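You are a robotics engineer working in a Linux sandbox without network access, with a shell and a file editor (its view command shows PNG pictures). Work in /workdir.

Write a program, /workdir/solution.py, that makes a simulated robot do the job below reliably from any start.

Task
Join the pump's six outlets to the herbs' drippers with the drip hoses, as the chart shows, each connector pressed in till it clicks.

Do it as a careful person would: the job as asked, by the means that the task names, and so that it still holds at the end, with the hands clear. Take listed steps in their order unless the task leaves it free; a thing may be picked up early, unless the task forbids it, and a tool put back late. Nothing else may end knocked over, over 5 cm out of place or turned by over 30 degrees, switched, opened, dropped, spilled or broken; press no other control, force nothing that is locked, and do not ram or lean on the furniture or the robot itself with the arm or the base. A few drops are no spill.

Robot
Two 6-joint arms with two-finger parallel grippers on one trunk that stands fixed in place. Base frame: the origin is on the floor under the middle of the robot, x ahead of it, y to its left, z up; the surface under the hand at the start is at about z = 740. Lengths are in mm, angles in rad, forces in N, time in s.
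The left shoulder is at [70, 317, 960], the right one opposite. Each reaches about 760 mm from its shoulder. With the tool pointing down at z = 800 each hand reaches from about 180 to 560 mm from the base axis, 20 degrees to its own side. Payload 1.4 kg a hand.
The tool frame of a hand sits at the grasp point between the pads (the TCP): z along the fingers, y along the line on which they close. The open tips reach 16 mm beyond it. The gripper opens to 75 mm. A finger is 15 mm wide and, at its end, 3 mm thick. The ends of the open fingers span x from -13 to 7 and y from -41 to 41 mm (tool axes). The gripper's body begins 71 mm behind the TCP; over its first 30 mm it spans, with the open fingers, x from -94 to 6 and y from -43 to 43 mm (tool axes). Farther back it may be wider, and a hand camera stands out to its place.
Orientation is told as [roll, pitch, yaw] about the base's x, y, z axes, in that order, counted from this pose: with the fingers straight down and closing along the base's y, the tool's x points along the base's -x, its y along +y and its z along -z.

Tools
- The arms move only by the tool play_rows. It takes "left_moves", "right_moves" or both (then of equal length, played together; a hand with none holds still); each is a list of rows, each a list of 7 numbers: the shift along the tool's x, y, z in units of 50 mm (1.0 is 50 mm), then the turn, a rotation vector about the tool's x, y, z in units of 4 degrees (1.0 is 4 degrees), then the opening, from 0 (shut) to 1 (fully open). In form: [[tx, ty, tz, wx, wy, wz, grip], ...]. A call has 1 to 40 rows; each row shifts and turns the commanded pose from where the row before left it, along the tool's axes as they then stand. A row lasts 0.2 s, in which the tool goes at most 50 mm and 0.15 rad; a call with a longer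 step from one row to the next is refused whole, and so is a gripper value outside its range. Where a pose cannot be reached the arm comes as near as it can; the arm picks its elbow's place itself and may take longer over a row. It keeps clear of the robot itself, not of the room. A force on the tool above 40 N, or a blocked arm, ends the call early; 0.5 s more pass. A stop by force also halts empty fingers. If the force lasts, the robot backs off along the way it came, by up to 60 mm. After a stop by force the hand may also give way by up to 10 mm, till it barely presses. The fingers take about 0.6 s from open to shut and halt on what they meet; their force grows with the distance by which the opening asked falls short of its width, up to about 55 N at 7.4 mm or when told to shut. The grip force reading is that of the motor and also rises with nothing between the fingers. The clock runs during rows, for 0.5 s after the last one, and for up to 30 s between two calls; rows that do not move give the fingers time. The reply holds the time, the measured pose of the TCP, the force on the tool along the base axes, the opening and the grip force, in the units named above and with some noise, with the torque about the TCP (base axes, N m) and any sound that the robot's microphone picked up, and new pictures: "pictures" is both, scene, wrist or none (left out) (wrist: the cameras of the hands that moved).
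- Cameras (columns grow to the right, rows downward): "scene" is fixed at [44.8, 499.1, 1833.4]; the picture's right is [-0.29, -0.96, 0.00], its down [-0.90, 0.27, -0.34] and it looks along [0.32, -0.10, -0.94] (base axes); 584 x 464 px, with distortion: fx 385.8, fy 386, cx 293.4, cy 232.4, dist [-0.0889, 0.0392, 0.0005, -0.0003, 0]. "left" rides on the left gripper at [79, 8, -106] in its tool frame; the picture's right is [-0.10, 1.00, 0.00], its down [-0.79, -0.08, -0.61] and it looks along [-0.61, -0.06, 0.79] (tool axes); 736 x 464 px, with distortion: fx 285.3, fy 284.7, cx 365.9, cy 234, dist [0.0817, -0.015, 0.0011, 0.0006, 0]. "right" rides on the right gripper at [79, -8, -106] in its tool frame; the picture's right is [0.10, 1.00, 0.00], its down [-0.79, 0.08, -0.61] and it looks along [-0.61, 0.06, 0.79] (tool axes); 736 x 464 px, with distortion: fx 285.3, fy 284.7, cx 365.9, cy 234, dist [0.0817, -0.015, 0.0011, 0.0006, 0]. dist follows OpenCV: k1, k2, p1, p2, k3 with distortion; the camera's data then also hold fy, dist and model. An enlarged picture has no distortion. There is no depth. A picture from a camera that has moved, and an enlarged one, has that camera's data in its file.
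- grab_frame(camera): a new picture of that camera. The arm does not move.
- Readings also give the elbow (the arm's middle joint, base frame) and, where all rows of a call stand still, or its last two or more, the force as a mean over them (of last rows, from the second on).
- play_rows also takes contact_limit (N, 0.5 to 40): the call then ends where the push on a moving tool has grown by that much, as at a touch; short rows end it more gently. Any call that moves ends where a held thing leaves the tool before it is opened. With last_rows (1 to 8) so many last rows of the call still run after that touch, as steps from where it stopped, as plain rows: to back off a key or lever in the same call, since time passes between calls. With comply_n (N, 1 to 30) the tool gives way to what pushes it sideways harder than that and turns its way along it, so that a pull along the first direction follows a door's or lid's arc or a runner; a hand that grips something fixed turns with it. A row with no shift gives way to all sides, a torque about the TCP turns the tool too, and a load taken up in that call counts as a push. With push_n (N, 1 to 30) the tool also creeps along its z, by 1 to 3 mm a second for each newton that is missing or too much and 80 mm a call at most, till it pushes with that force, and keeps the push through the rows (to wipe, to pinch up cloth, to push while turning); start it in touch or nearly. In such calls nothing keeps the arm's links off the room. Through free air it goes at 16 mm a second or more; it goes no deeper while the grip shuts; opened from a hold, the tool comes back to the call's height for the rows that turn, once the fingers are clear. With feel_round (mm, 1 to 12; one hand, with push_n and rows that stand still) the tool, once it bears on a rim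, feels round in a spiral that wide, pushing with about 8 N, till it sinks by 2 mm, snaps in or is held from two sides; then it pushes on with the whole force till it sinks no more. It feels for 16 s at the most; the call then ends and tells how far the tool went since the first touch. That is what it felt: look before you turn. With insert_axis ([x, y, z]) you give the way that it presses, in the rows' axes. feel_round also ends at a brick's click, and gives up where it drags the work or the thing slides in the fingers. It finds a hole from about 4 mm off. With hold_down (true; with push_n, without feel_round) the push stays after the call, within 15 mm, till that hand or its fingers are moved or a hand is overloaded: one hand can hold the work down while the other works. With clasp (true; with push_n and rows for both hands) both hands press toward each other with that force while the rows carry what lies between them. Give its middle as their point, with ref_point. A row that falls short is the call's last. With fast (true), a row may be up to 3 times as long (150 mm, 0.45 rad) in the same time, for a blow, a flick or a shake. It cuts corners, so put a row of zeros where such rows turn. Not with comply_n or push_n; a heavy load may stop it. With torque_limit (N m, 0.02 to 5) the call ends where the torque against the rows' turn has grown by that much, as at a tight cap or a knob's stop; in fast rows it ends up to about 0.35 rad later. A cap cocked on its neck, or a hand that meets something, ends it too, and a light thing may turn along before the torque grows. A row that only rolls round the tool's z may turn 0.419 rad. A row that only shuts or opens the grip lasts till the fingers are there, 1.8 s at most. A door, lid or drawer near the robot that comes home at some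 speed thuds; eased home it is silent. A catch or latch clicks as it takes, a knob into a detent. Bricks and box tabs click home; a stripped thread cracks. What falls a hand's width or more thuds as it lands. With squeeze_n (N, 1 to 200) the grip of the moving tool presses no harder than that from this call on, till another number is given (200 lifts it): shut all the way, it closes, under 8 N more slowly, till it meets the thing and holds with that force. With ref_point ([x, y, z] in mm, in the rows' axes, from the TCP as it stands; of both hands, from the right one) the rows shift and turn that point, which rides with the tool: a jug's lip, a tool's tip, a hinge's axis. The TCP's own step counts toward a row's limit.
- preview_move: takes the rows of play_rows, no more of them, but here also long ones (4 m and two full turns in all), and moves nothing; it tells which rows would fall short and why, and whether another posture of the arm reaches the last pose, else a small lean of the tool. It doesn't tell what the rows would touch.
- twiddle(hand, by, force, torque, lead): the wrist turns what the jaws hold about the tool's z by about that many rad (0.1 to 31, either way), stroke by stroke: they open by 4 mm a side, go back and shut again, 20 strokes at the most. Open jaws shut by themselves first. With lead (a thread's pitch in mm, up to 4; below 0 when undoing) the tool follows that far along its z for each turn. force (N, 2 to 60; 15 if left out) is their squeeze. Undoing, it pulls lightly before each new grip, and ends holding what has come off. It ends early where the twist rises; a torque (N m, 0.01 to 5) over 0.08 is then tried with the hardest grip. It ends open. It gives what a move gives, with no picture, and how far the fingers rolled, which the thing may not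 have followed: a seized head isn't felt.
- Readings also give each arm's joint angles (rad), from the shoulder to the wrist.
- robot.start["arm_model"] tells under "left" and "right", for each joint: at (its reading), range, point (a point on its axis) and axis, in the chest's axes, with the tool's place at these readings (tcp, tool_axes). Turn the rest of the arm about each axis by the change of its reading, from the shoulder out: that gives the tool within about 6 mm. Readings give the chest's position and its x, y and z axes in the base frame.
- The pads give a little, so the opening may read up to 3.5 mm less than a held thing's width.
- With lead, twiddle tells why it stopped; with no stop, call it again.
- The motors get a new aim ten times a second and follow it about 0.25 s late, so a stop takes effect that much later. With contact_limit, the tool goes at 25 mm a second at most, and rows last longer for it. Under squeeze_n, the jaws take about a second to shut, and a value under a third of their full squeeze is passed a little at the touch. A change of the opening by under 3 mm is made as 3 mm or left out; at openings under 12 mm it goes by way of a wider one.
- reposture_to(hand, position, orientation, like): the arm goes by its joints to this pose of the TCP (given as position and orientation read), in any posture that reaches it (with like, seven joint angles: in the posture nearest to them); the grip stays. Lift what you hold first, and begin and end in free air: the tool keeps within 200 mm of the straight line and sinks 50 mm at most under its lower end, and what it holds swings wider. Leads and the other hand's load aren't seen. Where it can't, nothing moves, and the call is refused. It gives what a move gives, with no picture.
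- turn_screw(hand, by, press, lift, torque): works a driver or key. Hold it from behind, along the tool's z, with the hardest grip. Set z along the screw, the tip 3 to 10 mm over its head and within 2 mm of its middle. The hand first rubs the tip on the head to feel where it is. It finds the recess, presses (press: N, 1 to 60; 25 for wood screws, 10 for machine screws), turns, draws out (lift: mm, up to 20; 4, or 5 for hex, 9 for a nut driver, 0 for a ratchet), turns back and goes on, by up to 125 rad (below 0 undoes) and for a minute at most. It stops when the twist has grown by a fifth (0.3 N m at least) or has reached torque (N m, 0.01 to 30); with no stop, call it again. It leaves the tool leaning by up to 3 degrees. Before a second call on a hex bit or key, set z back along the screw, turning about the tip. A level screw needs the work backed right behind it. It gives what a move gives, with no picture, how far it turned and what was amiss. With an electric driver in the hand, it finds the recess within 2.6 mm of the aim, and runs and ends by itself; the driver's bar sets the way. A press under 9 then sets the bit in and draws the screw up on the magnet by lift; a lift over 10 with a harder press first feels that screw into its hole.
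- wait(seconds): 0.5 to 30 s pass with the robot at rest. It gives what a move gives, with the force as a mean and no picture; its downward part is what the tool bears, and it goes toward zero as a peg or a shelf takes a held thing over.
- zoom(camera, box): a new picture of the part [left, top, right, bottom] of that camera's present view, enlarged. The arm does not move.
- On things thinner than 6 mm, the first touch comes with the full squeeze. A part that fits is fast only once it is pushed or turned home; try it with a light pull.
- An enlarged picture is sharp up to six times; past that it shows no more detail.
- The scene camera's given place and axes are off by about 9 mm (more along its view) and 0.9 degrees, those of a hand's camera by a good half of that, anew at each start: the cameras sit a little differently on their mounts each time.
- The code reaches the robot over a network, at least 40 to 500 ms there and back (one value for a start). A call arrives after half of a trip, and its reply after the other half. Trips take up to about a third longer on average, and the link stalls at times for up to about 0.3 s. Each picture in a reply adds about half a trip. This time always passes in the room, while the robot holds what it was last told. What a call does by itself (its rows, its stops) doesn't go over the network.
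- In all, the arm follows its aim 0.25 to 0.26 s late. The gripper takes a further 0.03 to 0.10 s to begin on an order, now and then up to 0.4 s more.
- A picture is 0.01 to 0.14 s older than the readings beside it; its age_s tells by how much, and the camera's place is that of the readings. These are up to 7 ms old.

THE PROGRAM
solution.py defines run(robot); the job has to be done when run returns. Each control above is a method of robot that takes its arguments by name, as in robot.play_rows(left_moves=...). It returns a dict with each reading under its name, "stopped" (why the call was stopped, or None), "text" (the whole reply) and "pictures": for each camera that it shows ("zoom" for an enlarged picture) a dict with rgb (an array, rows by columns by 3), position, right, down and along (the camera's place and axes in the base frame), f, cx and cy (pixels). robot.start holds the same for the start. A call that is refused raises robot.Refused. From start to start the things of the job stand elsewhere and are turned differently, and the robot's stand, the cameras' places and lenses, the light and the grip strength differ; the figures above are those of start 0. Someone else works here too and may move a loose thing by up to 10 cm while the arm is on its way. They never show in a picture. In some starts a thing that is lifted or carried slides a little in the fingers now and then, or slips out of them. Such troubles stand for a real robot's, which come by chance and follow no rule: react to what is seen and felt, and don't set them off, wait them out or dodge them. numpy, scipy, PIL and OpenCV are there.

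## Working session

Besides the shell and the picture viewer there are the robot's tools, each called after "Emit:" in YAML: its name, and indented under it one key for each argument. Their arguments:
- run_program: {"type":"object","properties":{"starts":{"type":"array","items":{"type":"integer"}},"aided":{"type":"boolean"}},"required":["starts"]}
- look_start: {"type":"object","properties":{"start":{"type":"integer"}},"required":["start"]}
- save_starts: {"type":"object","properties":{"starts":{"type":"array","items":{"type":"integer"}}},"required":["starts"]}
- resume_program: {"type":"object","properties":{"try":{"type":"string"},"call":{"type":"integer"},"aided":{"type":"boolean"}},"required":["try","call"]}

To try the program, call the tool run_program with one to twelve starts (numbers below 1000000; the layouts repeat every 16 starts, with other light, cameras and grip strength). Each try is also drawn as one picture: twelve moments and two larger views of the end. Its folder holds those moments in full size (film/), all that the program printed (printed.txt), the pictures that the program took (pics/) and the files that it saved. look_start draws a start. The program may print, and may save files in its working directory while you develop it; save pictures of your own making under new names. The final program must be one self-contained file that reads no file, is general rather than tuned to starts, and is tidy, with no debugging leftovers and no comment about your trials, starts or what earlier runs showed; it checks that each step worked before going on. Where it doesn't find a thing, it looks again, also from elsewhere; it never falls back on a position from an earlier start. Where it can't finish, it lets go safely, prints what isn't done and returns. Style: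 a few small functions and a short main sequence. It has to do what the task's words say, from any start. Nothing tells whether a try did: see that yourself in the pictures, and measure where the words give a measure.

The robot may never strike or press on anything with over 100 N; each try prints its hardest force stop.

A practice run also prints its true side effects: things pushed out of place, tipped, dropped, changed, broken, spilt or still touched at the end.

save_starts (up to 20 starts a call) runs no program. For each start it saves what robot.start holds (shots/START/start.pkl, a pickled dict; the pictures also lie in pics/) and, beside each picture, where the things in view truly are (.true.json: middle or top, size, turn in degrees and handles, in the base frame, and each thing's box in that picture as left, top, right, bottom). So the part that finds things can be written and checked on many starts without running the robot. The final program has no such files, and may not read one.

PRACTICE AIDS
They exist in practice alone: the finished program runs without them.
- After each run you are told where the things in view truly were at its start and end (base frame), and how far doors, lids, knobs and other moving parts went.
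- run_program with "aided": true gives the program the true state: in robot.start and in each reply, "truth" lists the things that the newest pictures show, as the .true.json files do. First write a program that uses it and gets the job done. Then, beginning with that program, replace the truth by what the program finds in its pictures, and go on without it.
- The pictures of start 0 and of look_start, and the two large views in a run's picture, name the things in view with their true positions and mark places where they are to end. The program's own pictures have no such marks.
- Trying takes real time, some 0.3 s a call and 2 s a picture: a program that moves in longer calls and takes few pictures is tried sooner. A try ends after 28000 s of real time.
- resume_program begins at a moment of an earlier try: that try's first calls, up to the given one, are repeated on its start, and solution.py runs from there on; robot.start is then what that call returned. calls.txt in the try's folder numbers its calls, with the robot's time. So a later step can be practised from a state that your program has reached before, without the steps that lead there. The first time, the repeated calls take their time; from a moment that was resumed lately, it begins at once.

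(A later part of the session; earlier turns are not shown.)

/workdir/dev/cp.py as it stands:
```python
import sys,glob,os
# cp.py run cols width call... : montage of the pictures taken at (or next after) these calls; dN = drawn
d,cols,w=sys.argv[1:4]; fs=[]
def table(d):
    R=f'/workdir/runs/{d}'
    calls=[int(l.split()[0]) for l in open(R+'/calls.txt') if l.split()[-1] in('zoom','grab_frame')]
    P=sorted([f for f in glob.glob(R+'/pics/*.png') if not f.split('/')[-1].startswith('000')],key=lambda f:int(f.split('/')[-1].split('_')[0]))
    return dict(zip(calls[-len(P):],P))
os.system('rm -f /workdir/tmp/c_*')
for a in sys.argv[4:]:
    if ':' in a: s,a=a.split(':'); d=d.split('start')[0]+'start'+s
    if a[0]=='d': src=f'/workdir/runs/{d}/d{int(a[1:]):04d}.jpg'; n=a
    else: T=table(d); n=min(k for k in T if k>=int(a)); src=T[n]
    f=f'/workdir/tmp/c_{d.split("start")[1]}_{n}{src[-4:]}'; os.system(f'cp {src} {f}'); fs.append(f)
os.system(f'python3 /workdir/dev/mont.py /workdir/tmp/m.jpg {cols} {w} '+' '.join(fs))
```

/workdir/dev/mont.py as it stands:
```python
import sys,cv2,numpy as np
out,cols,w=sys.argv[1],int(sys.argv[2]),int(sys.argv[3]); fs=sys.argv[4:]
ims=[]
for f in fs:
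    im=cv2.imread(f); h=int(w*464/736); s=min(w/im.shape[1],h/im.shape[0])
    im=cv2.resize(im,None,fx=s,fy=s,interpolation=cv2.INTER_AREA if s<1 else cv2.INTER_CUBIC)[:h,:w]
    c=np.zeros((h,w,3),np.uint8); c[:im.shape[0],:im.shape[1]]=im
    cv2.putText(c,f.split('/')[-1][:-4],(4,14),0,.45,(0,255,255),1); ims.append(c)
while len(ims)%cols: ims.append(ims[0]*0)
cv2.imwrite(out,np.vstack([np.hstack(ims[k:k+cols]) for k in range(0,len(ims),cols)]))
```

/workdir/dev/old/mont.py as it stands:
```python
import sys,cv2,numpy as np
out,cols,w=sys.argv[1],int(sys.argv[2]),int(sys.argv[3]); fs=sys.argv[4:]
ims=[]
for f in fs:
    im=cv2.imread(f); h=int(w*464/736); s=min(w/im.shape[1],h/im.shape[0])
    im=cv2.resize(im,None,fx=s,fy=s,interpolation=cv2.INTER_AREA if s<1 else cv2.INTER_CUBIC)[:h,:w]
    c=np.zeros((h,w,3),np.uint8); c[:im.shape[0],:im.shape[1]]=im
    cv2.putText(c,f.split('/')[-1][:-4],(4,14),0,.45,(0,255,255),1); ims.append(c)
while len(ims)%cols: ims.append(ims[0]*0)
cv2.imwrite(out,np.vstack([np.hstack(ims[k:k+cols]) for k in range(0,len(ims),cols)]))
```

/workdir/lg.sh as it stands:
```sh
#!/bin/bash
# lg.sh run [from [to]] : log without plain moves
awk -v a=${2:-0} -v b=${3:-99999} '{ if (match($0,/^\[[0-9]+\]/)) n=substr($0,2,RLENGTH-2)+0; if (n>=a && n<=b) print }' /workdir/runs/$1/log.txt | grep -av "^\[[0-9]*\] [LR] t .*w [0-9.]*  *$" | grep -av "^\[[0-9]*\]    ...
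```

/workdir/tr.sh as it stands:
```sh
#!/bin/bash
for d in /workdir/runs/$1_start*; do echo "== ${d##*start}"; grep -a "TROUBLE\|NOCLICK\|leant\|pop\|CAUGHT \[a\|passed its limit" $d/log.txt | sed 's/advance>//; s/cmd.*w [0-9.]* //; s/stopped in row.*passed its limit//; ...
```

Emit:
run_program:
  starts: [514,531,403,354,355,371,291,290,402,530,499,370]
  aided: true

```text
start 514: the program ran to its end; ended at 1030 s after 631 calls; force stops 0; side effects: none; picture: runs/057_start514/film.png
truly, at the start (base frame, mm): drip hose middle [377.0, -65.0, 742.0]; hose connector middle [282.0, -78.0, 747.0], turned 83.0 degrees; hose connector middle [285.0, -38.0, 747.0], turned -92.0 degrees; drip hose middle [299.0, 645.0, 742.0]; hose connector middle [316.0, 739.0, 747.0], turned -25.0 degrees; hose connector middle [354.0, 724.0, 747.0], turned 160.0 degrees; drip hose middle [430.0, 663.0, 742.0]; hose connector middle [410.0, 756.0, 747.0], turned -2.0 degrees; hose connector middle [450.0, 756.0, 747.0], turned -178.0 degrees; drip hose middle [506.0, 684.0, 742.0]; hose connector middle [483.0, 777.0, 747.0], turned 0.0 degrees; hose connector middle [523.0, 778.0, 747.0], turned -176.0 degrees; drip hose middle [470.0, 62.0, 744.0]; hose connector middle [377.0, 46.0, 747.0], turned -70.0 degrees; hose connector middle [376.0, 85.0, 747.0], turned 94.0 degrees; drip hose middle [454.0, -164.0, 742.0]
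truly, at the end (base frame, mm): drip hose middle [373.0, 299.0, 836.0]; hose connector middle [298.0, 264.0, 807.0], turned 147.0 degrees; hose connector middle [369.0, 357.0, 833.0], turned -28.0 degrees; drip hose middle [299.0, 645.0, 742.0]; hose connector middle [316.0, 739.0, 747.0], turned -25.0 degrees; hose connector middle [354.0, 724.0, 747.0], turned 160.0 degrees; drip hose middle [430.0, 663.0, 742.0]; hose connector middle [410.0, 756.0, 747.0], turned -2.0 degrees; hose connector middle [450.0, 756.0, 747.0], turned -178.0 degrees; drip hose middle [506.0, 684.0, 742.0]; hose connector middle [483.0, 777.0, 747.0], turned 0.0 degrees; hose connector middle [523.0, 778.0, 747.0], turned -176.0 degrees; drip hose middle [361.0, 389.0, 860.0]; hose connector middle [297.0, 424.0, 807.0], turned 103.0 degrees; hose connector middle [369.0, 423.0, 833.0], turned -28.0 degrees; drip hose middle [375.0, 427.0, 837.0]
cut short

start 531: the program ran to its end; ended at 1125 s after 666 calls; force stops 0; side effects: none; picture: runs/057_start531/film.png
truly, at the start (base frame, mm): drip hose middle [426.0, -112.0, 742.0]; hose connector middle [342.0, -157.0, 747.0], turned 104.0 degrees; hose connector middle [331.0, -118.0, 747.0], turned -72.0 degrees; drip hose middle [427.0, 619.0, 744.0]; hose connector middle [385.0, 705.0, 747.0], turned 11.0 degrees; hose connector middle [424.0, 715.0, 747.0], turned 15.0 degrees; drip hose middle [482.0, 613.0, 742.0]; hose connector middle [460.0, 707.0, 747.0], turned -2.0 degrees; hose connector middle [500.0, 707.0, 747.0], turned -177.0 degrees; drip hose middle [556.0, 624.0, 742.0]; hose connector middle [534.0, 717.0, 747.0], turned -1.0 degrees; hose connector middle [574.0, 718.0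, 747.0], turned -176.0 degrees; drip hose middle [547.0, 64.0, 745.0]; hose connector middle [475.0, 3.0, 747.0], turned -60.0 degrees; hose connector middle [454.0, 38.0, 747.0], turned 123.0 degrees; drip hose middle [590.0, -178.0, 742.0]
truly, at the end (base frame, mm): drip hose middle [430.0, 393.0, 852.0]; hose connector middle [417.0, 454.0, 833.0], turned -18.0 degrees; hose connector middle [352.0, 344.0, 807.0], turned -7.0 degrees; drip hose middle [427.0, 619.0, 744.0]; hose connector middle [424.0, 715.0, 747.0], turned 15.0 degrees; drip hose middle [482.0, 613.0, 742.0]; hose connector middle [460.0, 707.0, 747.0], turned -2.0 degrees; hose connector middle [500.0, 707.0, 747.0], turned -177.0 degrees; drip hose middle [556.0, 624.0, 742.0]; hose connector middle [534.0, 717.0, 747.0], turned -1.0 degrees; hose connector middle [574.0, 718.0, 747.0], turned -176.0 degrees; drip hose middle [413.0, 355.0, 866.0]; hose connector middle [349.0, 384.0, 807.0], turned 108.0 degrees; hose connector middle [421.0, 388.0, 833.0], turned -4.0 degrees; drip hose middle [439.0, 271.0, 849.0]; hose connector middle [426.0, 322.0, 834.0], turned -14.0 degrees
cut short

start 403: the program ran to its end; ended at 946 s after 656 calls; force stops 0; side effects: none; picture: runs/057_start403/film.png
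truly, at the start (base frame, mm): drip hose middle [426.0, -112.0, 742.0]; hose connector middle [342.0, -157.0, 747.0], turned 104.0 degrees; hose connector middle [331.0, -118.0, 747.0], turned -72.0 degrees; drip hose middle [427.0, 619.0, 744.0]; hose connector middle [386.0, 705.0, 747.0], turned 11.0 degrees; hose connector middle [424.0, 715.0, 747.0], turned 15.0 degrees; drip hose middle [482.0, 613.0, 742.0]; hose connector middle [460.0, 706.0, 747.0], turned -2.0 degrees; hose connector middle [500.0, 706.0, 747.0], turned -177.0 degrees; drip hose middle [556.0, 624.0, 742.0]; hose connector middle [534.0, 716.0, 747.0], turned -1.0 degrees; hose connector middle [574.0, 717.0, 747.0], turned -176.0 degrees; drip hose middle [547.0, 64.0, 745.0]; hose connector middle [475.0, 3.0, 747.0], turned -60.0 degrees; hose connector middle [454.0, 37.0, 747.0], turned 123.0 degrees; drip hose middle [590.0, -178.0, 742.0]
truly, at the end (base frame, mm): drip hose middle [431.0, 392.0, 848.0]; hose connector middle [417.0, 453.0, 833.0], turned -21.0 degrees; hose connector middle [352.0, 344.0, 807.0], turned -6.0 degrees; drip hose middle [427.0, 619.0, 744.0]; hose connector middle [386.0, 705.0, 747.0], turned 11.0 degrees; hose connector middle [424.0, 715.0, 747.0], turned 15.0 degrees; drip hose middle [482.0, 613.0, 742.0]; hose connector middle [460.0, 706.0, 747.0], turned -2.0 degrees; hose connector middle [500.0, 706.0, 747.0], turned -177.0 degrees; drip hose middle [556.0, 624.0, 742.0]; hose connector middle [534.0, 716.0, 747.0], turned -1.0 degrees; hose connector middle [574.0, 717.0, 747.0], turned -176.0 degrees; drip hose middle [423.0, 369.0, 851.0]; hose connector middle [349.0, 384.0, 807.0], turned 111.0 degrees; hose connector middle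 [421.0, 388.0, 833.0], turned 173.0 degrees; drip hose middle [439.0, 263.0, 856.0]
cut short

start 354: the program ran to its end; ended at 998 s after 636 calls; force stops 0; side effects: none; picture: runs/057_start354/film.png
truly, at the start (base frame, mm): drip hose middle [377.0, -65.0, 742.0]; hose connector middle [282.0, -78.0, 747.0], turned 83.0 degrees; hose connector middle [285.0, -38.0, 747.0], turned -92.0 degrees; drip hose middle [299.0, 645.0, 742.0]; hose connector middle [316.0, 739.0, 747.0], turned -25.0 degrees; hose connector middle [354.0, 724.0, 747.0], turned 160.0 degrees; drip hose middle [430.0, 663.0, 742.0]; hose connector middle [410.0, 756.0, 747.0], turned -2.0 degrees; hose connector middle [450.0, 756.0, 747.0], turned -178.0 degrees; drip hose middle [506.0, 684.0, 742.0]; hose connector middle [483.0, 777.0, 747.0], turned 0.0 degrees; hose connector middle [523.0, 778.0, 747.0], turned -176.0 degrees; drip hose middle [470.0, 62.0, 744.0]; hose connector middle [377.0, 46.0, 747.0], turned -70.0 degrees; hose connector middle [376.0, 85.0, 747.0], turned 94.0 degrees; drip hose middle [454.0, -164.0, 742.0]
truly, at the end (base frame, mm): drip hose middle [374.0, 300.0, 837.0]; hose connector middle [298.0, 264.0, 807.0], turned 150.0 degrees; hose connector middle [369.0, 357.0, 833.0], turned -14.0 degrees; drip hose middle [299.0, 645.0, 742.0]; hose connector middle [316.0, 739.0, 747.0], turned -25.0 degrees; hose connector middle [354.0, 724.0, 747.0], turned 160.0 degrees; drip hose middle [430.0, 663.0, 742.0]; hose connector middle [410.0, 756.0, 747.0], turned -2.0 degrees; hose connector middle [450.0, 756.0, 747.0], turned -178.0 degrees; drip hose middle [506.0, 684.0, 742.0]; hose connector middle [483.0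, 777.0, 747.0], turned 0.0 degrees; hose connector middle [523.0, 778.0, 747.0], turned -176.0 degrees; drip hose middle [360.0, 388.0, 858.0]; hose connector middle [297.0, 424.0, 808.0], turned 100.0 degrees; hose connector middle [369.0, 423.0, 833.0], turned -28.0 degrees; drip hose middle [374.0, 427.0, 838.0]
cut short

start 355: the program ran to its end; ended at 977 s after 634 calls; force stops 0; side effects: none; picture: runs/057_start355/film.png
truly, at the start (base frame, mm): drip hose middle [426.0, -112.0, 742.0]; hose connector middle [342.0, -157.0, 747.0], turned 104.0 degrees; hose connector middle [331.0, -118.0, 747.0], turned -72.0 degrees; drip hose middle [427.0, 619.0, 744.0]; hose connector middle [386.0, 705.0, 747.0], turned 11.0 degrees; hose connector middle [424.0, 715.0, 747.0], turned 15.0 degrees; drip hose middle [482.0, 613.0, 742.0]; hose connector middle [460.0, 706.0, 747.0], turned -2.0 degrees; hose connector middle [500.0, 706.0, 747.0], turned -177.0 degrees; drip hose middle [556.0, 624.0, 742.0]; hose connector middle [534.0, 716.0, 747.0], turned -1.0 degrees; hose connector middle [574.0, 717.0, 747.0], turned -176.0 degrees; drip hose middle [547.0, 64.0, 745.0]; hose connector middle [475.0, 3.0, 747.0], turned -60.0 degrees; hose connector middle [454.0, 37.0, 747.0], turned 123.0 degrees; drip hose middle [590.0, -178.0, 742.0]
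truly, at the end (base frame, mm): drip hose middle [430.0, 391.0, 856.0]; hose connector middle [417.0, 453.0, 834.0], turned -15.0 degrees; hose connector middle [352.0, 344.0, 807.0], turned -6.0 degrees; drip hose middle [427.0, 619.0, 744.0]; hose connector middle [386.0, 705.0, 747.0], turned 11.0 degrees; hose connector middle [424.0, 715.0, 747.0], turned 15.0 degrees; drip hose middle [482.0, 613.0, 742.0]; hose connector middle [460.0, 706.0, 747.0], turned -2.0 degrees; hose connector middle [500.0, 706.0, 747.0], turned -177.0 degrees; drip hose middle [556.0, 624.0, 742.0]; hose connector middle [534.0, 716.0, 747.0], turned -1.0 degrees; hose connector middle [574.0, 717.0, 747.0], turned -176.0 degrees; drip hose middle [404.0, 381.0, 881.0]; hose connector middle [421.0, 388.0, 833.0], turned -7.0 degrees; hose connector middle [349.0, 384.0, 807.0], turned -46.0 degrees; drip hose middle [435.0, 264.0, 837.0]
cut short

start 371: the program ran to its end; ended at 1006 s after 635 calls; force stops 0; side effects: none; picture: runs/057_start371/film.png
truly, at the start (base frame, mm): drip hose middle [426.0, -112.0, 742.0]; hose connector middle [342.0, -157.0, 747.0], turned 104.0 degrees; hose connector middle [331.0, -118.0, 747.0], turned -72.0 degrees; drip hose middle [427.0, 619.0, 744.0]; hose connector middle [386.0, 705.0, 747.0], turned 11.0 degrees; hose connector middle [424.0, 715.0, 747.0], turned 15.0 degrees; drip hose middle [482.0, 613.0, 742.0]; hose connector middle [460.0, 706.0, 747.0], turned -2.0 degrees; hose connector middle [500.0, 706.0, 747.0], turned -177.0 degrees; drip hose middle [556.0, 624.0, 742.0]; hose connector middle [534.0, 716.0, 747.0], turned -1.0 degrees; hose connector middle [574.0, 717.0, 747.0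], turned -176.0 degrees; drip hose middle [547.0, 64.0, 745.0]; hose connector middle [475.0, 3.0, 747.0], turned -60.0 degrees; hose connector middle [454.0, 37.0, 747.0], turned 123.0 degrees; drip hose middle [590.0, -178.0, 742.0]
truly, at the end (base frame, mm): drip hose middle [430.0, 393.0, 851.0]; hose connector middle [417.0, 453.0, 833.0], turned -19.0 degrees; hose connector middle [352.0, 344.0, 808.0], turned -6.0 degrees; drip hose middle [427.0, 619.0, 744.0]; hose connector middle [386.0, 705.0, 747.0], turned 11.0 degrees; hose connector middle [424.0, 715.0, 747.0], turned 15.0 degrees; drip hose middle [482.0, 613.0, 742.0]; hose connector middle [460.0, 706.0, 747.0], turned -2.0 degrees; hose connector middle [500.0, 706.0, 747.0], turned -177.0 degrees; drip hose middle [556.0, 624.0, 742.0]; hose connector middle [534.0, 716.0, 747.0], turned -1.0 degrees; hose connector middle [574.0, 717.0, 747.0], turned -176.0 degrees; drip hose middle [411.0, 355.0, 866.0]; hose connector middle [349.0, 384.0, 807.0], turned 104.0 degrees; hose connector middle [421.0, 388.0, 833.0], turned -6.0 degrees; drip hose middle [439.0, 261.0, 855.0]
cut short

start 291: the program ran to its end; ended at 1313 s after 756 calls; force stops 0; side effects: none; picture: runs/057_start291/film.png
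truly, at the start (base frame, mm): drip hose middle [426.0, -112.0, 742.0]; hose connector middle [342.0, -157.0, 747.0], turned 104.0 degrees; hose connector middle [331.0, -118.0, 747.0], turned -72.0 degrees; drip hose middle [427.0, 619.0, 744.0]; hose connector middle [386.0, 705.0, 747.0], turned 11.0 degrees; hose connector middle [424.0, 715.0, 747.0], turned 15.0 degrees; drip hose middle [482.0, 613.0, 742.0]; hose connector middle [460.0, 706.0, 747.0], turned -2.0 degrees; hose connector middle [500.0, 706.0, 747.0], turned -177.0 degrees; drip hose middle [556.0, 624.0, 742.0]; hose connector middle [534.0, 716.0, 747.0], turned -1.0 degrees; hose connector middle [574.0, 717.0, 747.0], turned -176.0 degrees; drip hose middle [547.0, 64.0, 745.0]; hose connector middle [475.0, 3.0, 747.0], turned -60.0 degrees; hose connector middle [454.0, 37.0, 747.0], turned 123.0 degrees; drip hose middle [590.0, -178.0, 742.0]
truly, at the end (base frame, mm): drip hose middle [430.0, 389.0, 857.0]; hose connector middle [417.0, 453.0, 834.0], turned -21.0 degrees; hose connector middle [352.0, 344.0, 807.0], turned -20.0 degrees; drip hose middle [427.0, 619.0, 744.0]; hose connector middle [386.0, 705.0, 747.0], turned 11.0 degrees; hose connector middle [424.0, 715.0, 747.0], turned 15.0 degrees; drip hose middle [482.0, 613.0, 742.0]; hose connector middle [460.0, 706.0, 747.0], turned -2.0 degrees; hose connector middle [500.0, 706.0, 747.0], turned -177.0 degrees; drip hose middle [556.0, 624.0, 742.0]; hose connector middle [534.0, 716.0, 747.0], turned -1.0 degrees; hose connector middle [574.0, 717.0, 747.0], turned -176.0 degrees; drip hose middle [413.0, 357.0, 867.0]; hose connector middle [349.0, 384.0, 807.0], turned 108.0 degrees; hose connector middle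 [421.0, 388.0, 833.0], turned 8.0 degrees; drip hose middle [439.0, 265.0, 852.0]
cut short

start 290: the program ran to its end; ended at 826 s after 566 calls; force stops 0; side effects: none; picture: runs/057_start290/film.png
truly, at the start (base frame, mm): drip hose middle [377.0, -65.0, 742.0]; hose connector middle [282.0, -78.0, 747.0], turned 83.0 degrees; hose connector middle [285.0, -38.0, 747.0], turned -92.0 degrees; drip hose middle [299.0, 645.0, 742.0]; hose connector middle [316.0, 739.0, 747.0], turned -25.0 degrees; hose connector middle [354.0, 724.0, 747.0], turned 160.0 degrees; drip hose middle [430.0, 663.0, 742.0]; hose connector middle [410.0, 756.0, 747.0], turned -2.0 degrees; hose connector middle [450.0, 756.0, 747.0], turned -178.0 degrees; drip hose middle [506.0, 684.0, 742.0]; hose connector middle [483.0, 777.0, 747.0], turned 0.0 degrees; hose connector middle [523.0, 778.0, 747.0], turned -176.0 degrees; drip hose middle [470.0, 62.0, 744.0]; hose connector middle [377.0, 46.0, 747.0], turned -70.0 degrees; hose connector middle [376.0, 85.0, 747.0], turned 94.0 degrees; drip hose middle [454.0, -164.0, 742.0]
truly, at the end (base frame, mm): drip hose middle [373.0, 299.0, 836.0]; hose connector middle [298.0, 264.0, 807.0], turned 148.0 degrees; hose connector middle [369.0, 357.0, 833.0], turned -28.0 degrees; drip hose middle [299.0, 645.0, 742.0]; hose connector middle [316.0, 739.0, 747.0], turned -25.0 degrees; hose connector middle [354.0, 724.0, 747.0], turned 160.0 degrees; drip hose middle [430.0, 663.0, 742.0]; hose connector middle [410.0, 756.0, 747.0], turned -2.0 degrees; hose connector middle [450.0, 756.0, 747.0], turned -178.0 degrees; drip hose middle [506.0, 684.0, 742.0]; hose connector middle [483.0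, 777.0, 747.0], turned 0.0 degrees; hose connector middle [523.0, 778.0, 747.0], turned -176.0 degrees; drip hose middle [360.0, 389.0, 859.0]; hose connector middle [297.0, 424.0, 807.0], turned 102.0 degrees; hose connector middle [369.0, 423.0, 834.0], turned -28.0 degrees; drip hose middle [375.0, 425.0, 839.0]
cut short

start 402: the program ran to its end; ended at 1117 s after 642 calls; force stops 0; side effects: none; picture: runs/057_start402/film.png
truly, at the start (base frame, mm): drip hose middle [377.0, -65.0, 742.0]; hose connector middle [282.0, -78.0, 747.0], turned 83.0 degrees; hose connector middle [285.0, -38.0, 747.0], turned -92.0 degrees; drip hose middle [299.0, 645.0, 742.0]; hose connector middle [316.0, 739.0, 747.0], turned -25.0 degrees; hose connector middle [354.0, 724.0, 747.0], turned 160.0 degrees; drip hose middle [430.0, 663.0, 742.0]; hose connector middle [410.0, 756.0, 747.0], turned -2.0 degrees; hose connector middle [450.0, 756.0, 747.0], turned -178.0 degrees; drip hose middle [506.0, 684.0, 742.0]; hose connector middle [483.0, 777.0, 747.0], turned 0.0 degrees; hose connector middle [523.0, 778.0, 747.0], turned -176.0 degrees; drip hose middle [470.0, 62.0, 744.0]; hose connector middle [377.0, 46.0, 747.0], turned -70.0 degrees; hose connector middle [376.0, 85.0, 747.0], turned 94.0 degrees; drip hose middle [454.0, -164.0, 742.0]
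truly, at the end (base frame, mm): drip hose middle [371.0, 426.0, 837.0]; hose connector middle [297.0, 384.0, 807.0], turned 167.0 degrees; hose connector middle [369.0, 489.0, 833.0], turned -32.0 degrees; drip hose middle [299.0, 645.0, 742.0]; hose connector middle [316.0, 739.0, 747.0], turned -25.0 degrees; hose connector middle [354.0, 724.0, 747.0], turned 160.0 degrees; drip hose middle [430.0, 663.0, 742.0]; hose connector middle [410.0, 756.0, 747.0], turned -2.0 degrees; hose connector middle [450.0, 756.0, 747.0], turned -178.0 degrees; drip hose middle [506.0, 684.0, 742.0]; hose connector middle [483.0, 777.0, 747.0], turned 0.0 degrees; hose connector middle [523.0, 778.0, 747.0], turned -176.0 degrees; drip hose middle [358.0, 387.0, 862.0]; hose connector middle [297.0, 424.0, 807.0], turned 95.0 degrees; hose connector middle [369.0, 423.0, 833.0], turned -31.0 degrees; drip hose middle [377.0, 291.0, 854.0]
cut short

start 530: the program ran to its end; ended at 914 s after 606 calls; force stops 0; side effects: none; picture: runs/057_start530/film.png
truly, at the start (base frame, mm): drip hose middle [377.0, -65.0, 742.0]; hose connector middle [282.0, -78.0, 747.0], turned 83.0 degrees; hose connector middle [285.0, -38.0, 747.0], turned -92.0 degrees; drip hose middle [299.0, 645.0, 742.0]; hose connector middle [316.0, 739.0, 747.0], turned -25.0 degrees; hose connector middle [353.0, 724.0, 747.0], turned 160.0 degrees; drip hose middle [430.0, 663.0, 742.0]; hose connector middle [410.0, 757.0, 747.0], turned -2.0 degrees; hose connector middle [450.0, 757.0, 747.0], turned -177.0 degrees; drip hose middle [505.0, 684.0, 742.0]; hose connector middle [482.0, 777.0, 747.0], turned 0.0 degrees; hose connector middle [523.0, 778.0, 747.0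], turned -176.0 degrees; drip hose middle [470.0, 63.0, 744.0]; hose connector middle [377.0, 46.0, 747.0], turned -70.0 degrees; hose connector middle [376.0, 86.0, 747.0], turned 94.0 degrees; drip hose middle [454.0, -164.0, 742.0]
truly, at the end (base frame, mm): drip hose middle [373.0, 299.0, 836.0]; hose connector middle [297.0, 264.0, 807.0], turned 150.0 degrees; hose connector middle [369.0, 357.0, 833.0], turned -27.0 degrees; drip hose middle [299.0, 645.0, 742.0]; hose connector middle [316.0, 739.0, 747.0], turned -25.0 degrees; hose connector middle [353.0, 724.0, 747.0], turned 160.0 degrees; drip hose middle [430.0, 663.0, 742.0]; hose connector middle [410.0, 757.0, 747.0], turned -2.0 degrees; hose connector middle [450.0, 757.0, 747.0], turned -177.0 degrees; drip hose middle [505.0, 684.0, 742.0]; hose connector middle [482.0, 777.0, 747.0], turned 0.0 degrees; hose connector middle [523.0, 778.0, 747.0], turned -176.0 degrees; drip hose middle [361.0, 391.0, 863.0]; hose connector middle [296.0, 424.0, 807.0], turned 103.0 degrees; hose connector middle [369.0, 423.0, 833.0], turned -29.0 degrees; drip hose middle [376.0, 417.0, 856.0]
cut short

start 499: the program ran to its end; ended at 1184 s after 649 calls; force stops 0; side effects: none; picture: runs/057_start499/film.png
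truly, at the start (base frame, mm): drip hose middle [426.0, -112.0, 742.0]; hose connector middle [342.0, -157.0, 747.0], turned 104.0 degrees; hose connector middle [331.0, -118.0, 747.0], turned -72.0 degrees; drip hose middle [427.0, 619.0, 744.0]; hose connector middle [386.0, 705.0, 747.0], turned 11.0 degrees; hose connector middle [424.0, 715.0, 747.0], turned 15.0 degrees; drip hose middle [482.0, 613.0, 742.0]; hose connector middle [460.0, 706.0, 747.0], turned -2.0 degrees; hose connector middle [500.0, 706.0, 747.0], turned -177.0 degrees; drip hose middle [556.0, 624.0, 742.0]; hose connector middle [534.0, 716.0, 747.0], turned -1.0 degrees; hose connector middle [574.0, 717.0, 747.0], turned -176.0 degrees; drip hose middle [547.0, 64.0, 745.0]; hose connector middle [475.0, 3.0, 747.0], turned -60.0 degrees; hose connector middle [454.0, 37.0, 747.0], turned 123.0 degrees; drip hose middle [590.0, -178.0, 742.0]
truly, at the end (base frame, mm): drip hose middle [431.0, 391.0, 854.0]; hose connector middle [417.0, 453.0, 833.0], turned -18.0 degrees; hose connector middle [352.0, 344.0, 807.0], turned -8.0 degrees; drip hose middle [427.0, 619.0, 744.0]; hose connector middle [386.0, 705.0, 747.0], turned 11.0 degrees; hose connector middle [424.0, 715.0, 747.0], turned 15.0 degrees; drip hose middle [482.0, 613.0, 742.0]; hose connector middle [460.0, 706.0, 747.0], turned -2.0 degrees; hose connector middle [500.0, 706.0, 747.0], turned -177.0 degrees; drip hose middle [556.0, 624.0, 742.0]; hose connector middle [534.0, 716.0, 747.0], turned -1.0 degrees; hose connector middle [574.0, 717.0, 747.0], turned -176.0 degrees; drip hose middle [434.0, 376.0, 857.0]; hose connector middle [421.0, 388.0, 834.0], turned -10.0 degrees; hose connector middle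 [349.0, 384.0, 807.0], turned -42.0 degrees; drip hose middle [434.0, 263.0, 838.0]
cut short

start 370: the program ran to its end; ended at 1017 s after 603 calls; force stops 0; side effects: none; picture: runs/057_start370/film.png
truly, at the start (base frame, mm): drip hose middle [377.0, -65.0, 742.0]; hose connector middle [282.0, -78.0, 747.0], turned 83.0 degrees; hose connector middle [285.0, -38.0, 747.0], turned -92.0 degrees; drip hose middle [299.0, 645.0, 742.0]; hose connector middle [316.0, 739.0, 747.0], turned -25.0 degrees; hose connector middle [354.0, 724.0, 747.0], turned 160.0 degrees; drip hose middle [430.0, 663.0, 742.0]; hose connector middle [410.0, 756.0, 747.0], turned -2.0 degrees; hose connector middle [450.0, 756.0, 747.0], turned -178.0 degrees; drip hose middle [506.0, 684.0, 742.0]; hose connector middle [483.0, 777.0, 747.0], turned 0.0 degrees; hose connector middle [523.0, 778.0, 747.0], turned -176.0 degrees; drip hose middle [470.0, 62.0, 744.0]; hose connector middle [377.0, 46.0, 747.0], turned -70.0 degrees; hose connector middle [376.0, 85.0, 747.0], turned 94.0 degrees; drip hose middle [454.0, -164.0, 742.0]
truly, at the end (base frame, mm): drip hose middle [373.0, 427.0, 839.0]; hose connector middle [297.0, 384.0, 807.0], turned 153.0 degrees; hose connector middle [369.0, 489.0, 833.0], turned -30.0 degrees; drip hose middle [299.0, 645.0, 742.0]; hose connector middle [354.0, 724.0, 747.0], turned 160.0 degrees; drip hose middle [430.0, 663.0, 742.0]; hose connector middle [410.0, 756.0, 747.0], turned -2.0 degrees; hose connector middle [450.0, 756.0, 747.0], turned -178.0 degrees; drip hose middle [506.0, 684.0, 742.0]; hose connector middle [483.0, 777.0, 747.0], turned 0.0 degrees; hose connector middle [523.0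, 778.0, 747.0], turned -176.0 degrees; drip hose middle [358.0, 388.0, 862.0]; hose connector middle [297.0, 424.0, 807.0], turned 104.0 degrees; hose connector middle [369.0, 423.0, 833.0], turned -28.0 degrees; drip hose middle [376.0, 293.0, 854.0]; hose connector middle [369.0, 357.0, 833.0], turned -17.0 degrees
cut short
```

```bash
cd /workdir; ./tr.sh 057 | cut -c1-220 | head -60; for d in runs/057_*; do echo $d; grep -aE 'TRAIL|STRETCH|FREED|JOINED|GIVEUP' $d/log.txt | cut -c1-80 | tr '\n' ';' | sed 's/STRETCH//g' | cut -c1-600; echo; done
```

```text
== 290
== 291
== 354
== 355
== 370
[272] TROUBLE the right hand fell short advance>take_second_end>pick_if_clear>pick_pin>reach_down>line>route>play
== 371
[134] TROUBLE a connector is not where it was advance>pass_second_end>hand_over>take_rear>track
== 402
[288] TROUBLE the second end does not lie free advance>take_second_end
[305] L t 555.3 6  ['the left forearm leant on something, up to 8 N']
[316] R t 569.7 2  ['the left forearm leant on something, up to 4 N']
[324] L t 584.8 18  ['the left forearm leant on something, up to 6 N']
== 403
== 499
[598] TROUBLE a connector is not where it was advance>pass_second_end>hand_over>take_rear>track
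== 514
== 530
== 531
[143] TROUBLE a connector is not where it was advance>pass_second_end>hand_over>take_rear>track
runs/057_start290
[189] JOINED 1 6;[320] JOINED 4 8;[387] FREED;[394] TRAIL 0 1;[406]  210 3.6585063062124106 324.34748341863235;[407]  220 5.840383731342812 326.4355679150175;[408]  230 6.742533914925328 328.1897317101801;[409]  240 9.719815344461443 330.02612017838834;[410]  250 10.865056265184123 331.6456844284273;[411]  260 12.320880040029826 333.7858744764374;[564] JOINED 0 7;

runs/057_start291
[184] JOINED 1 6;[352] JOINED 4 8;[490] FREED;[497] TRAIL 0 1;[510]  210 -0.243090737140164 339.71178960995746;[511]  220 1.4091367640991475 350.4477707162652;[512]  230 1.576440024846709 360.46518555888304;[513]  240 2.8390786344345993 367.66641130241965;[514]  250 2.6389584337646843 372.0309261338364;[515]  260 3.52909678366115 375.3774900017314;[516]  270 5.531659114357941 378.4219073996642;[517]  280 7.135839280853056 381.5253726818179;[518]  290 7.573973420389187 384.14036497093093;[519]  300 8.662373733817414 386.34862494902194;[520]  310 10.908524714794885 389.47105155582483;[754] JOINE

runs/057_start354
[204] JOINED 1 6;[364] JOINED 4 8;[434] FREED;[441] TRAIL 0 1;[453]  210 0.27776591420067137 339.72945118137756;[454]  220 2.4716551730171226 345.9665012685477;[455]  230 2.4148145657226707 349.19511737709047;[456]  240 4.289825611006356 352.8711237831739;[457]  250 5.550605983456092 355.660034302422;[458]  260 7.29806574332667 357.7280531353391;[459]  270 9.312639907709512 359.65757325545087;[460]  280 11.230621489463443 361.7443019592707;[461]  290 12.224287457400917 364.2453705951525;[634] JOINED 0 7;

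runs/057_start355
[181] JOINED 1 6;[323] JOINED 4 8;[461] FREED;[468] TRAIL 0 1;[480]  210 0.13634455796336184 340.79942781642103;[481]  220 0.822646232913605 350.62154811135036;[482]  230 0.28791951074856664 360.6128256177253;[483]  240 1.5195994175522574 370.54319586250665;[484]  250 2.5543776848218265 376.0718282456159;[485]  260 3.168608357655775 379.6590839160839;[486]  270 4.643379001599629 383.0167881438097;[487]  280 4.553721454382824 385.72201129829244;[488]  290 7.689512872116245 389.31212413691924;[489]  300 9.892195403482951 392.2211748490895;[490]  310 10.38902838745169 394.8493763449551;[632] JOIN

runs/057_start370
[224] JOINED 1 6;[360] JOINED 4 8;[430] FREED;[437] TRAIL 0 1;[449]  210 0.9469789571909177 339.25027634476584;[450]  220 1.4987943113159528 346.65329942177095;[451]  230 2.58719462474418 350.508245266784;[452]  240 3.1066909520873756 353.64906333821955;[453]  250 5.668003672321303 356.32364501952435;[454]  260 7.543014717604988 358.61999386537275;[455]  270 9.409232490338418 360.6943581482804;[456]  280 10.5752785172974 362.49947586169;[457]  290 12.386513919874533 364.5787843525731;[601] JOINED 0 7;

runs/057_start371
[182] JOINED 1 6;[316] JOINED 4 8;[458] FREED;[465] TRAIL 0 1;[478]  210 0.8693332436601615 343.6518296182926;[479]  220 0.39838216420167644 353.28948470057804;[480]  230 0.29485454616066814 363.51083890305114;[481]  240 2.851090468120648 369.56734163072366;[482]  250 2.6597635400009887 373.14770533932005;[483]  260 3.5360318190732514 377.70173417658543;[484]  270 5.126341914744164 380.6140039462553;[485]  280 7.875763001961957 383.69603855135125;[486]  290 9.503966835829171 386.18338907829786;[487]  300 10.245748794076226 388.13991034161893;[488]  310 12.888423702117217 390.97879737909057;[63

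runs/057_start402
[234] JOINED 1 6;[398] JOINED 4 8;[458] FREED;[465] TRAIL 0 1;[477]  210 0.876268279072263 338.9622102830933;[478]  220 1.5246762158262048 346.5011543992314;[479]  230 2.280328244897463 349.8602435258971;[480]  240 5.319527080001977 352.2867156166976;[481]  250 5.097241449098117 355.04216650983864;[482]  260 7.5550265512910375 357.3987409043295;[483]  270 9.828419760776399 359.39493596877514;[484]  280 11.618850057117225 361.7094690494016;[485]  290 13.22303022361234 363.26850950777447;[640] JOINED 0 7;

runs/057_start403
[199] JOINED 1 6;[333] JOINED 4 8;[469] FREED;[476] TRAIL 0 1;[491]  210 0.6072956374218469 342.2556354539688;[492]  220 1.7696251901045228 351.93076023558956;[493]  230 1.9249166171660352 360.5250338048663;[494]  240 2.4198913639966184 366.13721471601326;[495]  250 4.037941601315936 370.7733674362278;[496]  260 4.177504720415092 375.0147063782966;[497]  270 6.240624132682643 377.6613959620443;[498]  280 7.347971315209021 380.5493529097113;[499]  290 8.990045219900436 382.6397914488246;[500]  300 10.23559519752833 385.66682512241056;[501]  310 11.142822179384792 388.1556646501504;[654] JOINED 

runs/057_start499
[171] JOINED 1 6;[321] JOINED 4 8;[455] FREED;[462] TRAIL 0 1;[474]  210 0.8573214099741123 343.65165502293166;[475]  220 1.0366365044077233 353.06357784399114;[476]  230 1.1383058853105776 363.9494470390085;[477]  240 2.846013669846701 371.8483696347209;[478]  250 3.340988416677284 376.19134758789977;[479]  260 4.348524455438961 380.14035565827527;[480]  270 6.323346644487346 383.00590073783457;[481]  280 6.342293513585497 386.0115283252561;[482]  290 7.71031797835255 388.60120946800976;[483]  300 7.929385048120616 391.7336467550368;[484]  310 9.42310256116262 393.784890517653;[647] JOINED 0 

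runs/057_start514
[205] JOINED 1 6;[368] JOINED 4 8;[438] FREED;[445] TRAIL 0 1;[457]  210 1.076388479742178 339.1734954267506;[458]  220 2.344103887604016 344.769270672431;[459]  230 2.261381375799312 348.37485557944615;[460]  240 4.996932392192903 351.62197030333584;[461]  250 5.662926874047355 354.03698959289545;[462]  260 8.21036952345708 356.4469946569896;[463]  270 9.081561004255397 358.5092606893161;[464]  280 10.563266683611353 360.2014575206491;[465]  290 13.331634639927296 362.7902010804592;[629] JOINED 0 7;

runs/057_start530
[221] JOINED 1 6;[357] JOINED 4 8;[425] FREED;[432] TRAIL 0 1;[444]  210 1.2108748005673862 342.6091942724246;[445]  220 1.6420739046914161 347.421602667422;[446]  230 3.404764059383837 350.8334220110735;[447]  240 5.550605983456092 353.83640287567925;[448]  250 5.642121767811051 356.2512596468958;[449]  260 7.779170419333051 358.2302751024821;[450]  270 9.319574943121612 360.4132905429543;[451]  280 10.615030492631856 362.3830156064161;[452]  290 11.691418972374034 364.21275375801986;[453]  300 14.525420808534685 366.0199721326693;[604] JOINED 0 7;

runs/057_start531
[194] JOINED 1 6;[316] JOINED 4 8;[469] FREED;[476] TRAIL 0 1;[489]  210 0.2070552360820166 341.19793375693234;[490]  220 0.09473434549075305 351.82367742947605;[491]  230 0.06377564270655331 361.9102098587438;[492]  240 0.793545767267559 370.35983853544377;[493]  250 2.992511824357958 374.8074972569252;[494]  260 4.462205670027865 378.4798145211974;[495]  270 5.027891094977103 381.58799771481284;[496]  280 6.118149645543484 384.05938342917756;[497]  290 7.116892411754906 387.1418990499478;[498]  300 8.341637283146495 389.36982420316036;[499]  310 11.206597822091345 392.1155059418079;[664] JOI
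```

```bash
cd /workdir; W=170 ./lg.sh 057_start402 268 335 | head -90; ls runs/057_start290 | head; W=120 ./lg.sh 057_start290 394 425 | head -40
```

```text
[274] landing (([ 330. , -159.67, 740. ]), 55) False
[280] seen (([313.51, 19.62, 728.18]), ([-0.86, 0.51, -0.02])) 0.0 []
[282] seen (([308.88, 14.89, 729.28]), ([-0.99, 0.15, -0.01])) 0.0 [(56, 0)]
[284] seen (([310.3 , 19.78, 728.53]), ([-1. , 0.08, -0. ])) 0.0 [(53, 0)]
[286] seen (([312.21, 25.46, 726.99]), ([-1. , 0.08, -0. ])) 0.0 [(50, 0)]
[288] seen (([311.96, 24.59, 727.78]), ([-1. , 0.09, -0.01])) 0.0 [(50, 0)]
[288] TROUBLE the second end does not lie free advance>advance>take_second_end
[296] landing (([ 330. , -159.67, 740. ]), 65) True
[300] seen (([ 257.51, -132.42, 734.77]), ([-0.76, -0.65, 0.03])) 0.0 []
[302] seen (([ 259.16, -130.67, 734.08]), ([-0.76, -0.65, 0.02])) 0.0 []
[304] seen (([284.49, -99.23, 732.04]), ([-0.63, -0.77, 0.03])) 0.00077732804 []
[305] L t 555.3 6 cmd [403.8 71.2 865. ] err [-0.1 -2.9 2.7] [-0.4 -0.2 -0. ] F [-2.2 0.1 0.9] w 12.6 ['the left forearm leant on something, up to 8 N']
[306] seen (([311.6 , -45.34, 729.74]), ([-0.65, -0.76, 0.02])) 0.0 [(94, 0)]
[308] fit [320.68 -27.77 744.23] [-0.67 -0.74 -0.04] moved [ 9.07 17.57 14.49] 0.93
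[308] lead 128.58980429167397 -0.035936109571881834
[310] fit [320.97 -26.23 742.7 ] [-0.67 -0.74 -0.06] moved [ 0.3 1.54 -1.53] 0.92
[312] fit [319.95 -24.07 743.67] [-0.67 -0.74 -0.05] moved [-1.02 2.16 0.96] 0.91
[316] R t 569.7 2 cmd [305.8 -39.5 760.9] err [-1.5 0.3 -0.9] [0. 0.1 0. ] F [ 1.6 1.3 -1.8] w 20.1 ['the left forearm leant on something, up to 4 N']
[317] fit [319.87 -23.3 744.7 ] [-0.67 -0.74 -0.04] moved [-0.08 0.77 1.03] 0.94
[320] clasp pin (([-3.45, -0.64, 18.63]), ([ 0.87, -0. , -0.49]))
[324] L t 584.8 18 cmd [331.2 72.2 980. ] err [-0.6 0.7 0.3] [0. 0.3 0.1] F [ 2. -1.4 0.6] w 12.6 ['the left forearm leant on something, up to 6 N']
[328] held (([ 4.05, -0.08, 25.38]), ([ 0.31, -0. , 0.95])) 0.5074997563377086
[328] socket [372.33 361.78 821.78] [ 2.82 -0.86 0.24] 0.8832218165479593
[330] held (([ 2.99, 0.95, 24.83]), ([ 0.31, -0. , 0.95])) 0.5091804234283156
[330] socket [375.15 360.91 822.02] [-0.67 -0.28 -0.07] 0.8122040410864584
[335] poke from [-0.06 -0.07 1.08] [ 1.2 -0.3 -0.9]
calls.txt
d0041.jpg
d0044.jpg
d0046.jpg
d0048.jpg
d0072.jpg
d0074.jpg
d0076.jpg
d0082.jpg
d0092.jpg
[394] TRAIL 0 1
[394] lying (([295.06, -68.44, 752.9 ]), ([-0.99, 0.15, -0.02]))
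[396] fit [290.14 -63.03 748.68] [-0.99 0.15 -0.04] moved [-4.92 5.41 -4.22] 0.95
[398] fit [287.81 -61.84 749.08] [-0.99 0.15 -0.02] moved [-2.33 1.19 0.4 ] 0.98
[402] clasp waist (([37.87, -1.15, 5.65]), ([ 0.99, -0. , -0.15]))
[406] STRETCH 210 3.6585063062124106 324.34748341863235
[407] STRETCH 220 5.840383731342812 326.4355679150175
[408] STRETCH 230 6.742533914925328 328.1897317101801
[409] STRETCH 240 9.719815344461443 330.02612017838834
[410] STRETCH 250 10.865056265184123 331.6456844284273
[411] STRETCH 260 12.320880040029826 333.7858744764374
```

```bash
cd /workdir; for r in 054 055 056 057; do for d in runs/${r}_*; do n=$(grep -ac 'leant' $d/log.txt 2>/dev/null); [ "${n:-0}" -gt 0 ] && echo $d $n && grep -a leant $d/log.txt | cut -c1-200 | head -3; done; done; python3 dev/cp.py 057_start290 3 640 394 411 430 402:306 402:304 402:288
```

```text
runs/055_start498 1
[371] L t 606.4 5 cmd [412.1  67.7 865. ] err [ 1.  -1.3  0.9] [-0.   0.   0.1] F [ 2.9 -2.   0.7] w 12.5  ['the left forearm leant on something, up to 14 N']
runs/055_start531 6
[404] R t 718.8 2 cmd [381.9 -77.4 837. ] err [-5.2 -5.5 -1.4] [-0.9  1.4 -0. ] F [-2.6 -4.9  0.7] w 26.0  ['the right forearm leant on something, up to 7 N']
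[406] R t 720.4 2 cmd [377.7 -74.2 787.3] err [0.9 1.2 2.2] [ 0.1  0.1 -0.2] F [-1.8 -1.2  0.4] w 26.0  ['the right forearm leant on something, up to 7 N']
[421] L t 740.6 40 cmd [380.   -8.9 942.8] err [ 54.8 -34.6 -56.2] [-2.9 36.8 59.7] F [ 6.4  1.  -0.4] w 12.8  ['left hand out of reach, approached as far as the arm can: row 13 (row 13: the arm would
runs/055_start546 1
[893] L t 1343.2 3 cmd [442.5 -21.  795. ] err [0.8 0.4 1.7] [-0.2 -0.1 -0.1] F [ 0.4 -0.3  0.6] w 12.8  ['the left forearm leant on something, up to 7 N']
runs/056_start354 1
[147] L t 236.9 3 cmd [427.5 -21.3 795. ] err [ 0.2 -1.1  0.7] [-0.  -0.3  0.1] F [ 0.1 -0.4  1.7] w 12.9  ['the left forearm leant on something, up to 5 N']
runs/056_start499 1
[829] L t 1496.0 4 cmd [495.9 -16.5 795.5] err [ 2.3 -0.6  2.9] [-0.3 -0.6 -0.3] F [-5.9  2.6  1.5] w 12.8  ['the left forearm leant on something, up to 10 N']
runs/056_start514 1
[250] L t 428.8 2 cmd [442.5 -21.5 865. ] err [ 1.5 -1.1  0.3] [-0.1 -0.1  0.2] F [-5.6  1.2  0.4] w 12.6  ['the left forearm leant on something, up to 4 N']
runs/057_start402 3
[305] L t 555.3 6 cmd [403.8  71.2 865. ] err [-0.1 -2.9  2.7] [-0.4 -0.2 -0. ] F [-2.2  0.1  0.9] w 12.6  ['the left forearm leant on something, up to 8 N']
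[316] R t 569.7 2 cmd [305.8 -39.5 760.9] err [-1.5  0.3 -0.9] [0.  0.1 0. ] F [ 1.6  1.3 -1.8] w 20.1  ['the left forearm leant on something, up to 4 N']
[324] L t 584.8 18 cmd [331.2  72.2 980. ] err [-0.6  0.7  0.3] [0.  0.3 0.1] F [ 2.  -1.4  0.6] w 12.6  ['the left forearm leant on something, up to 6 N']
```

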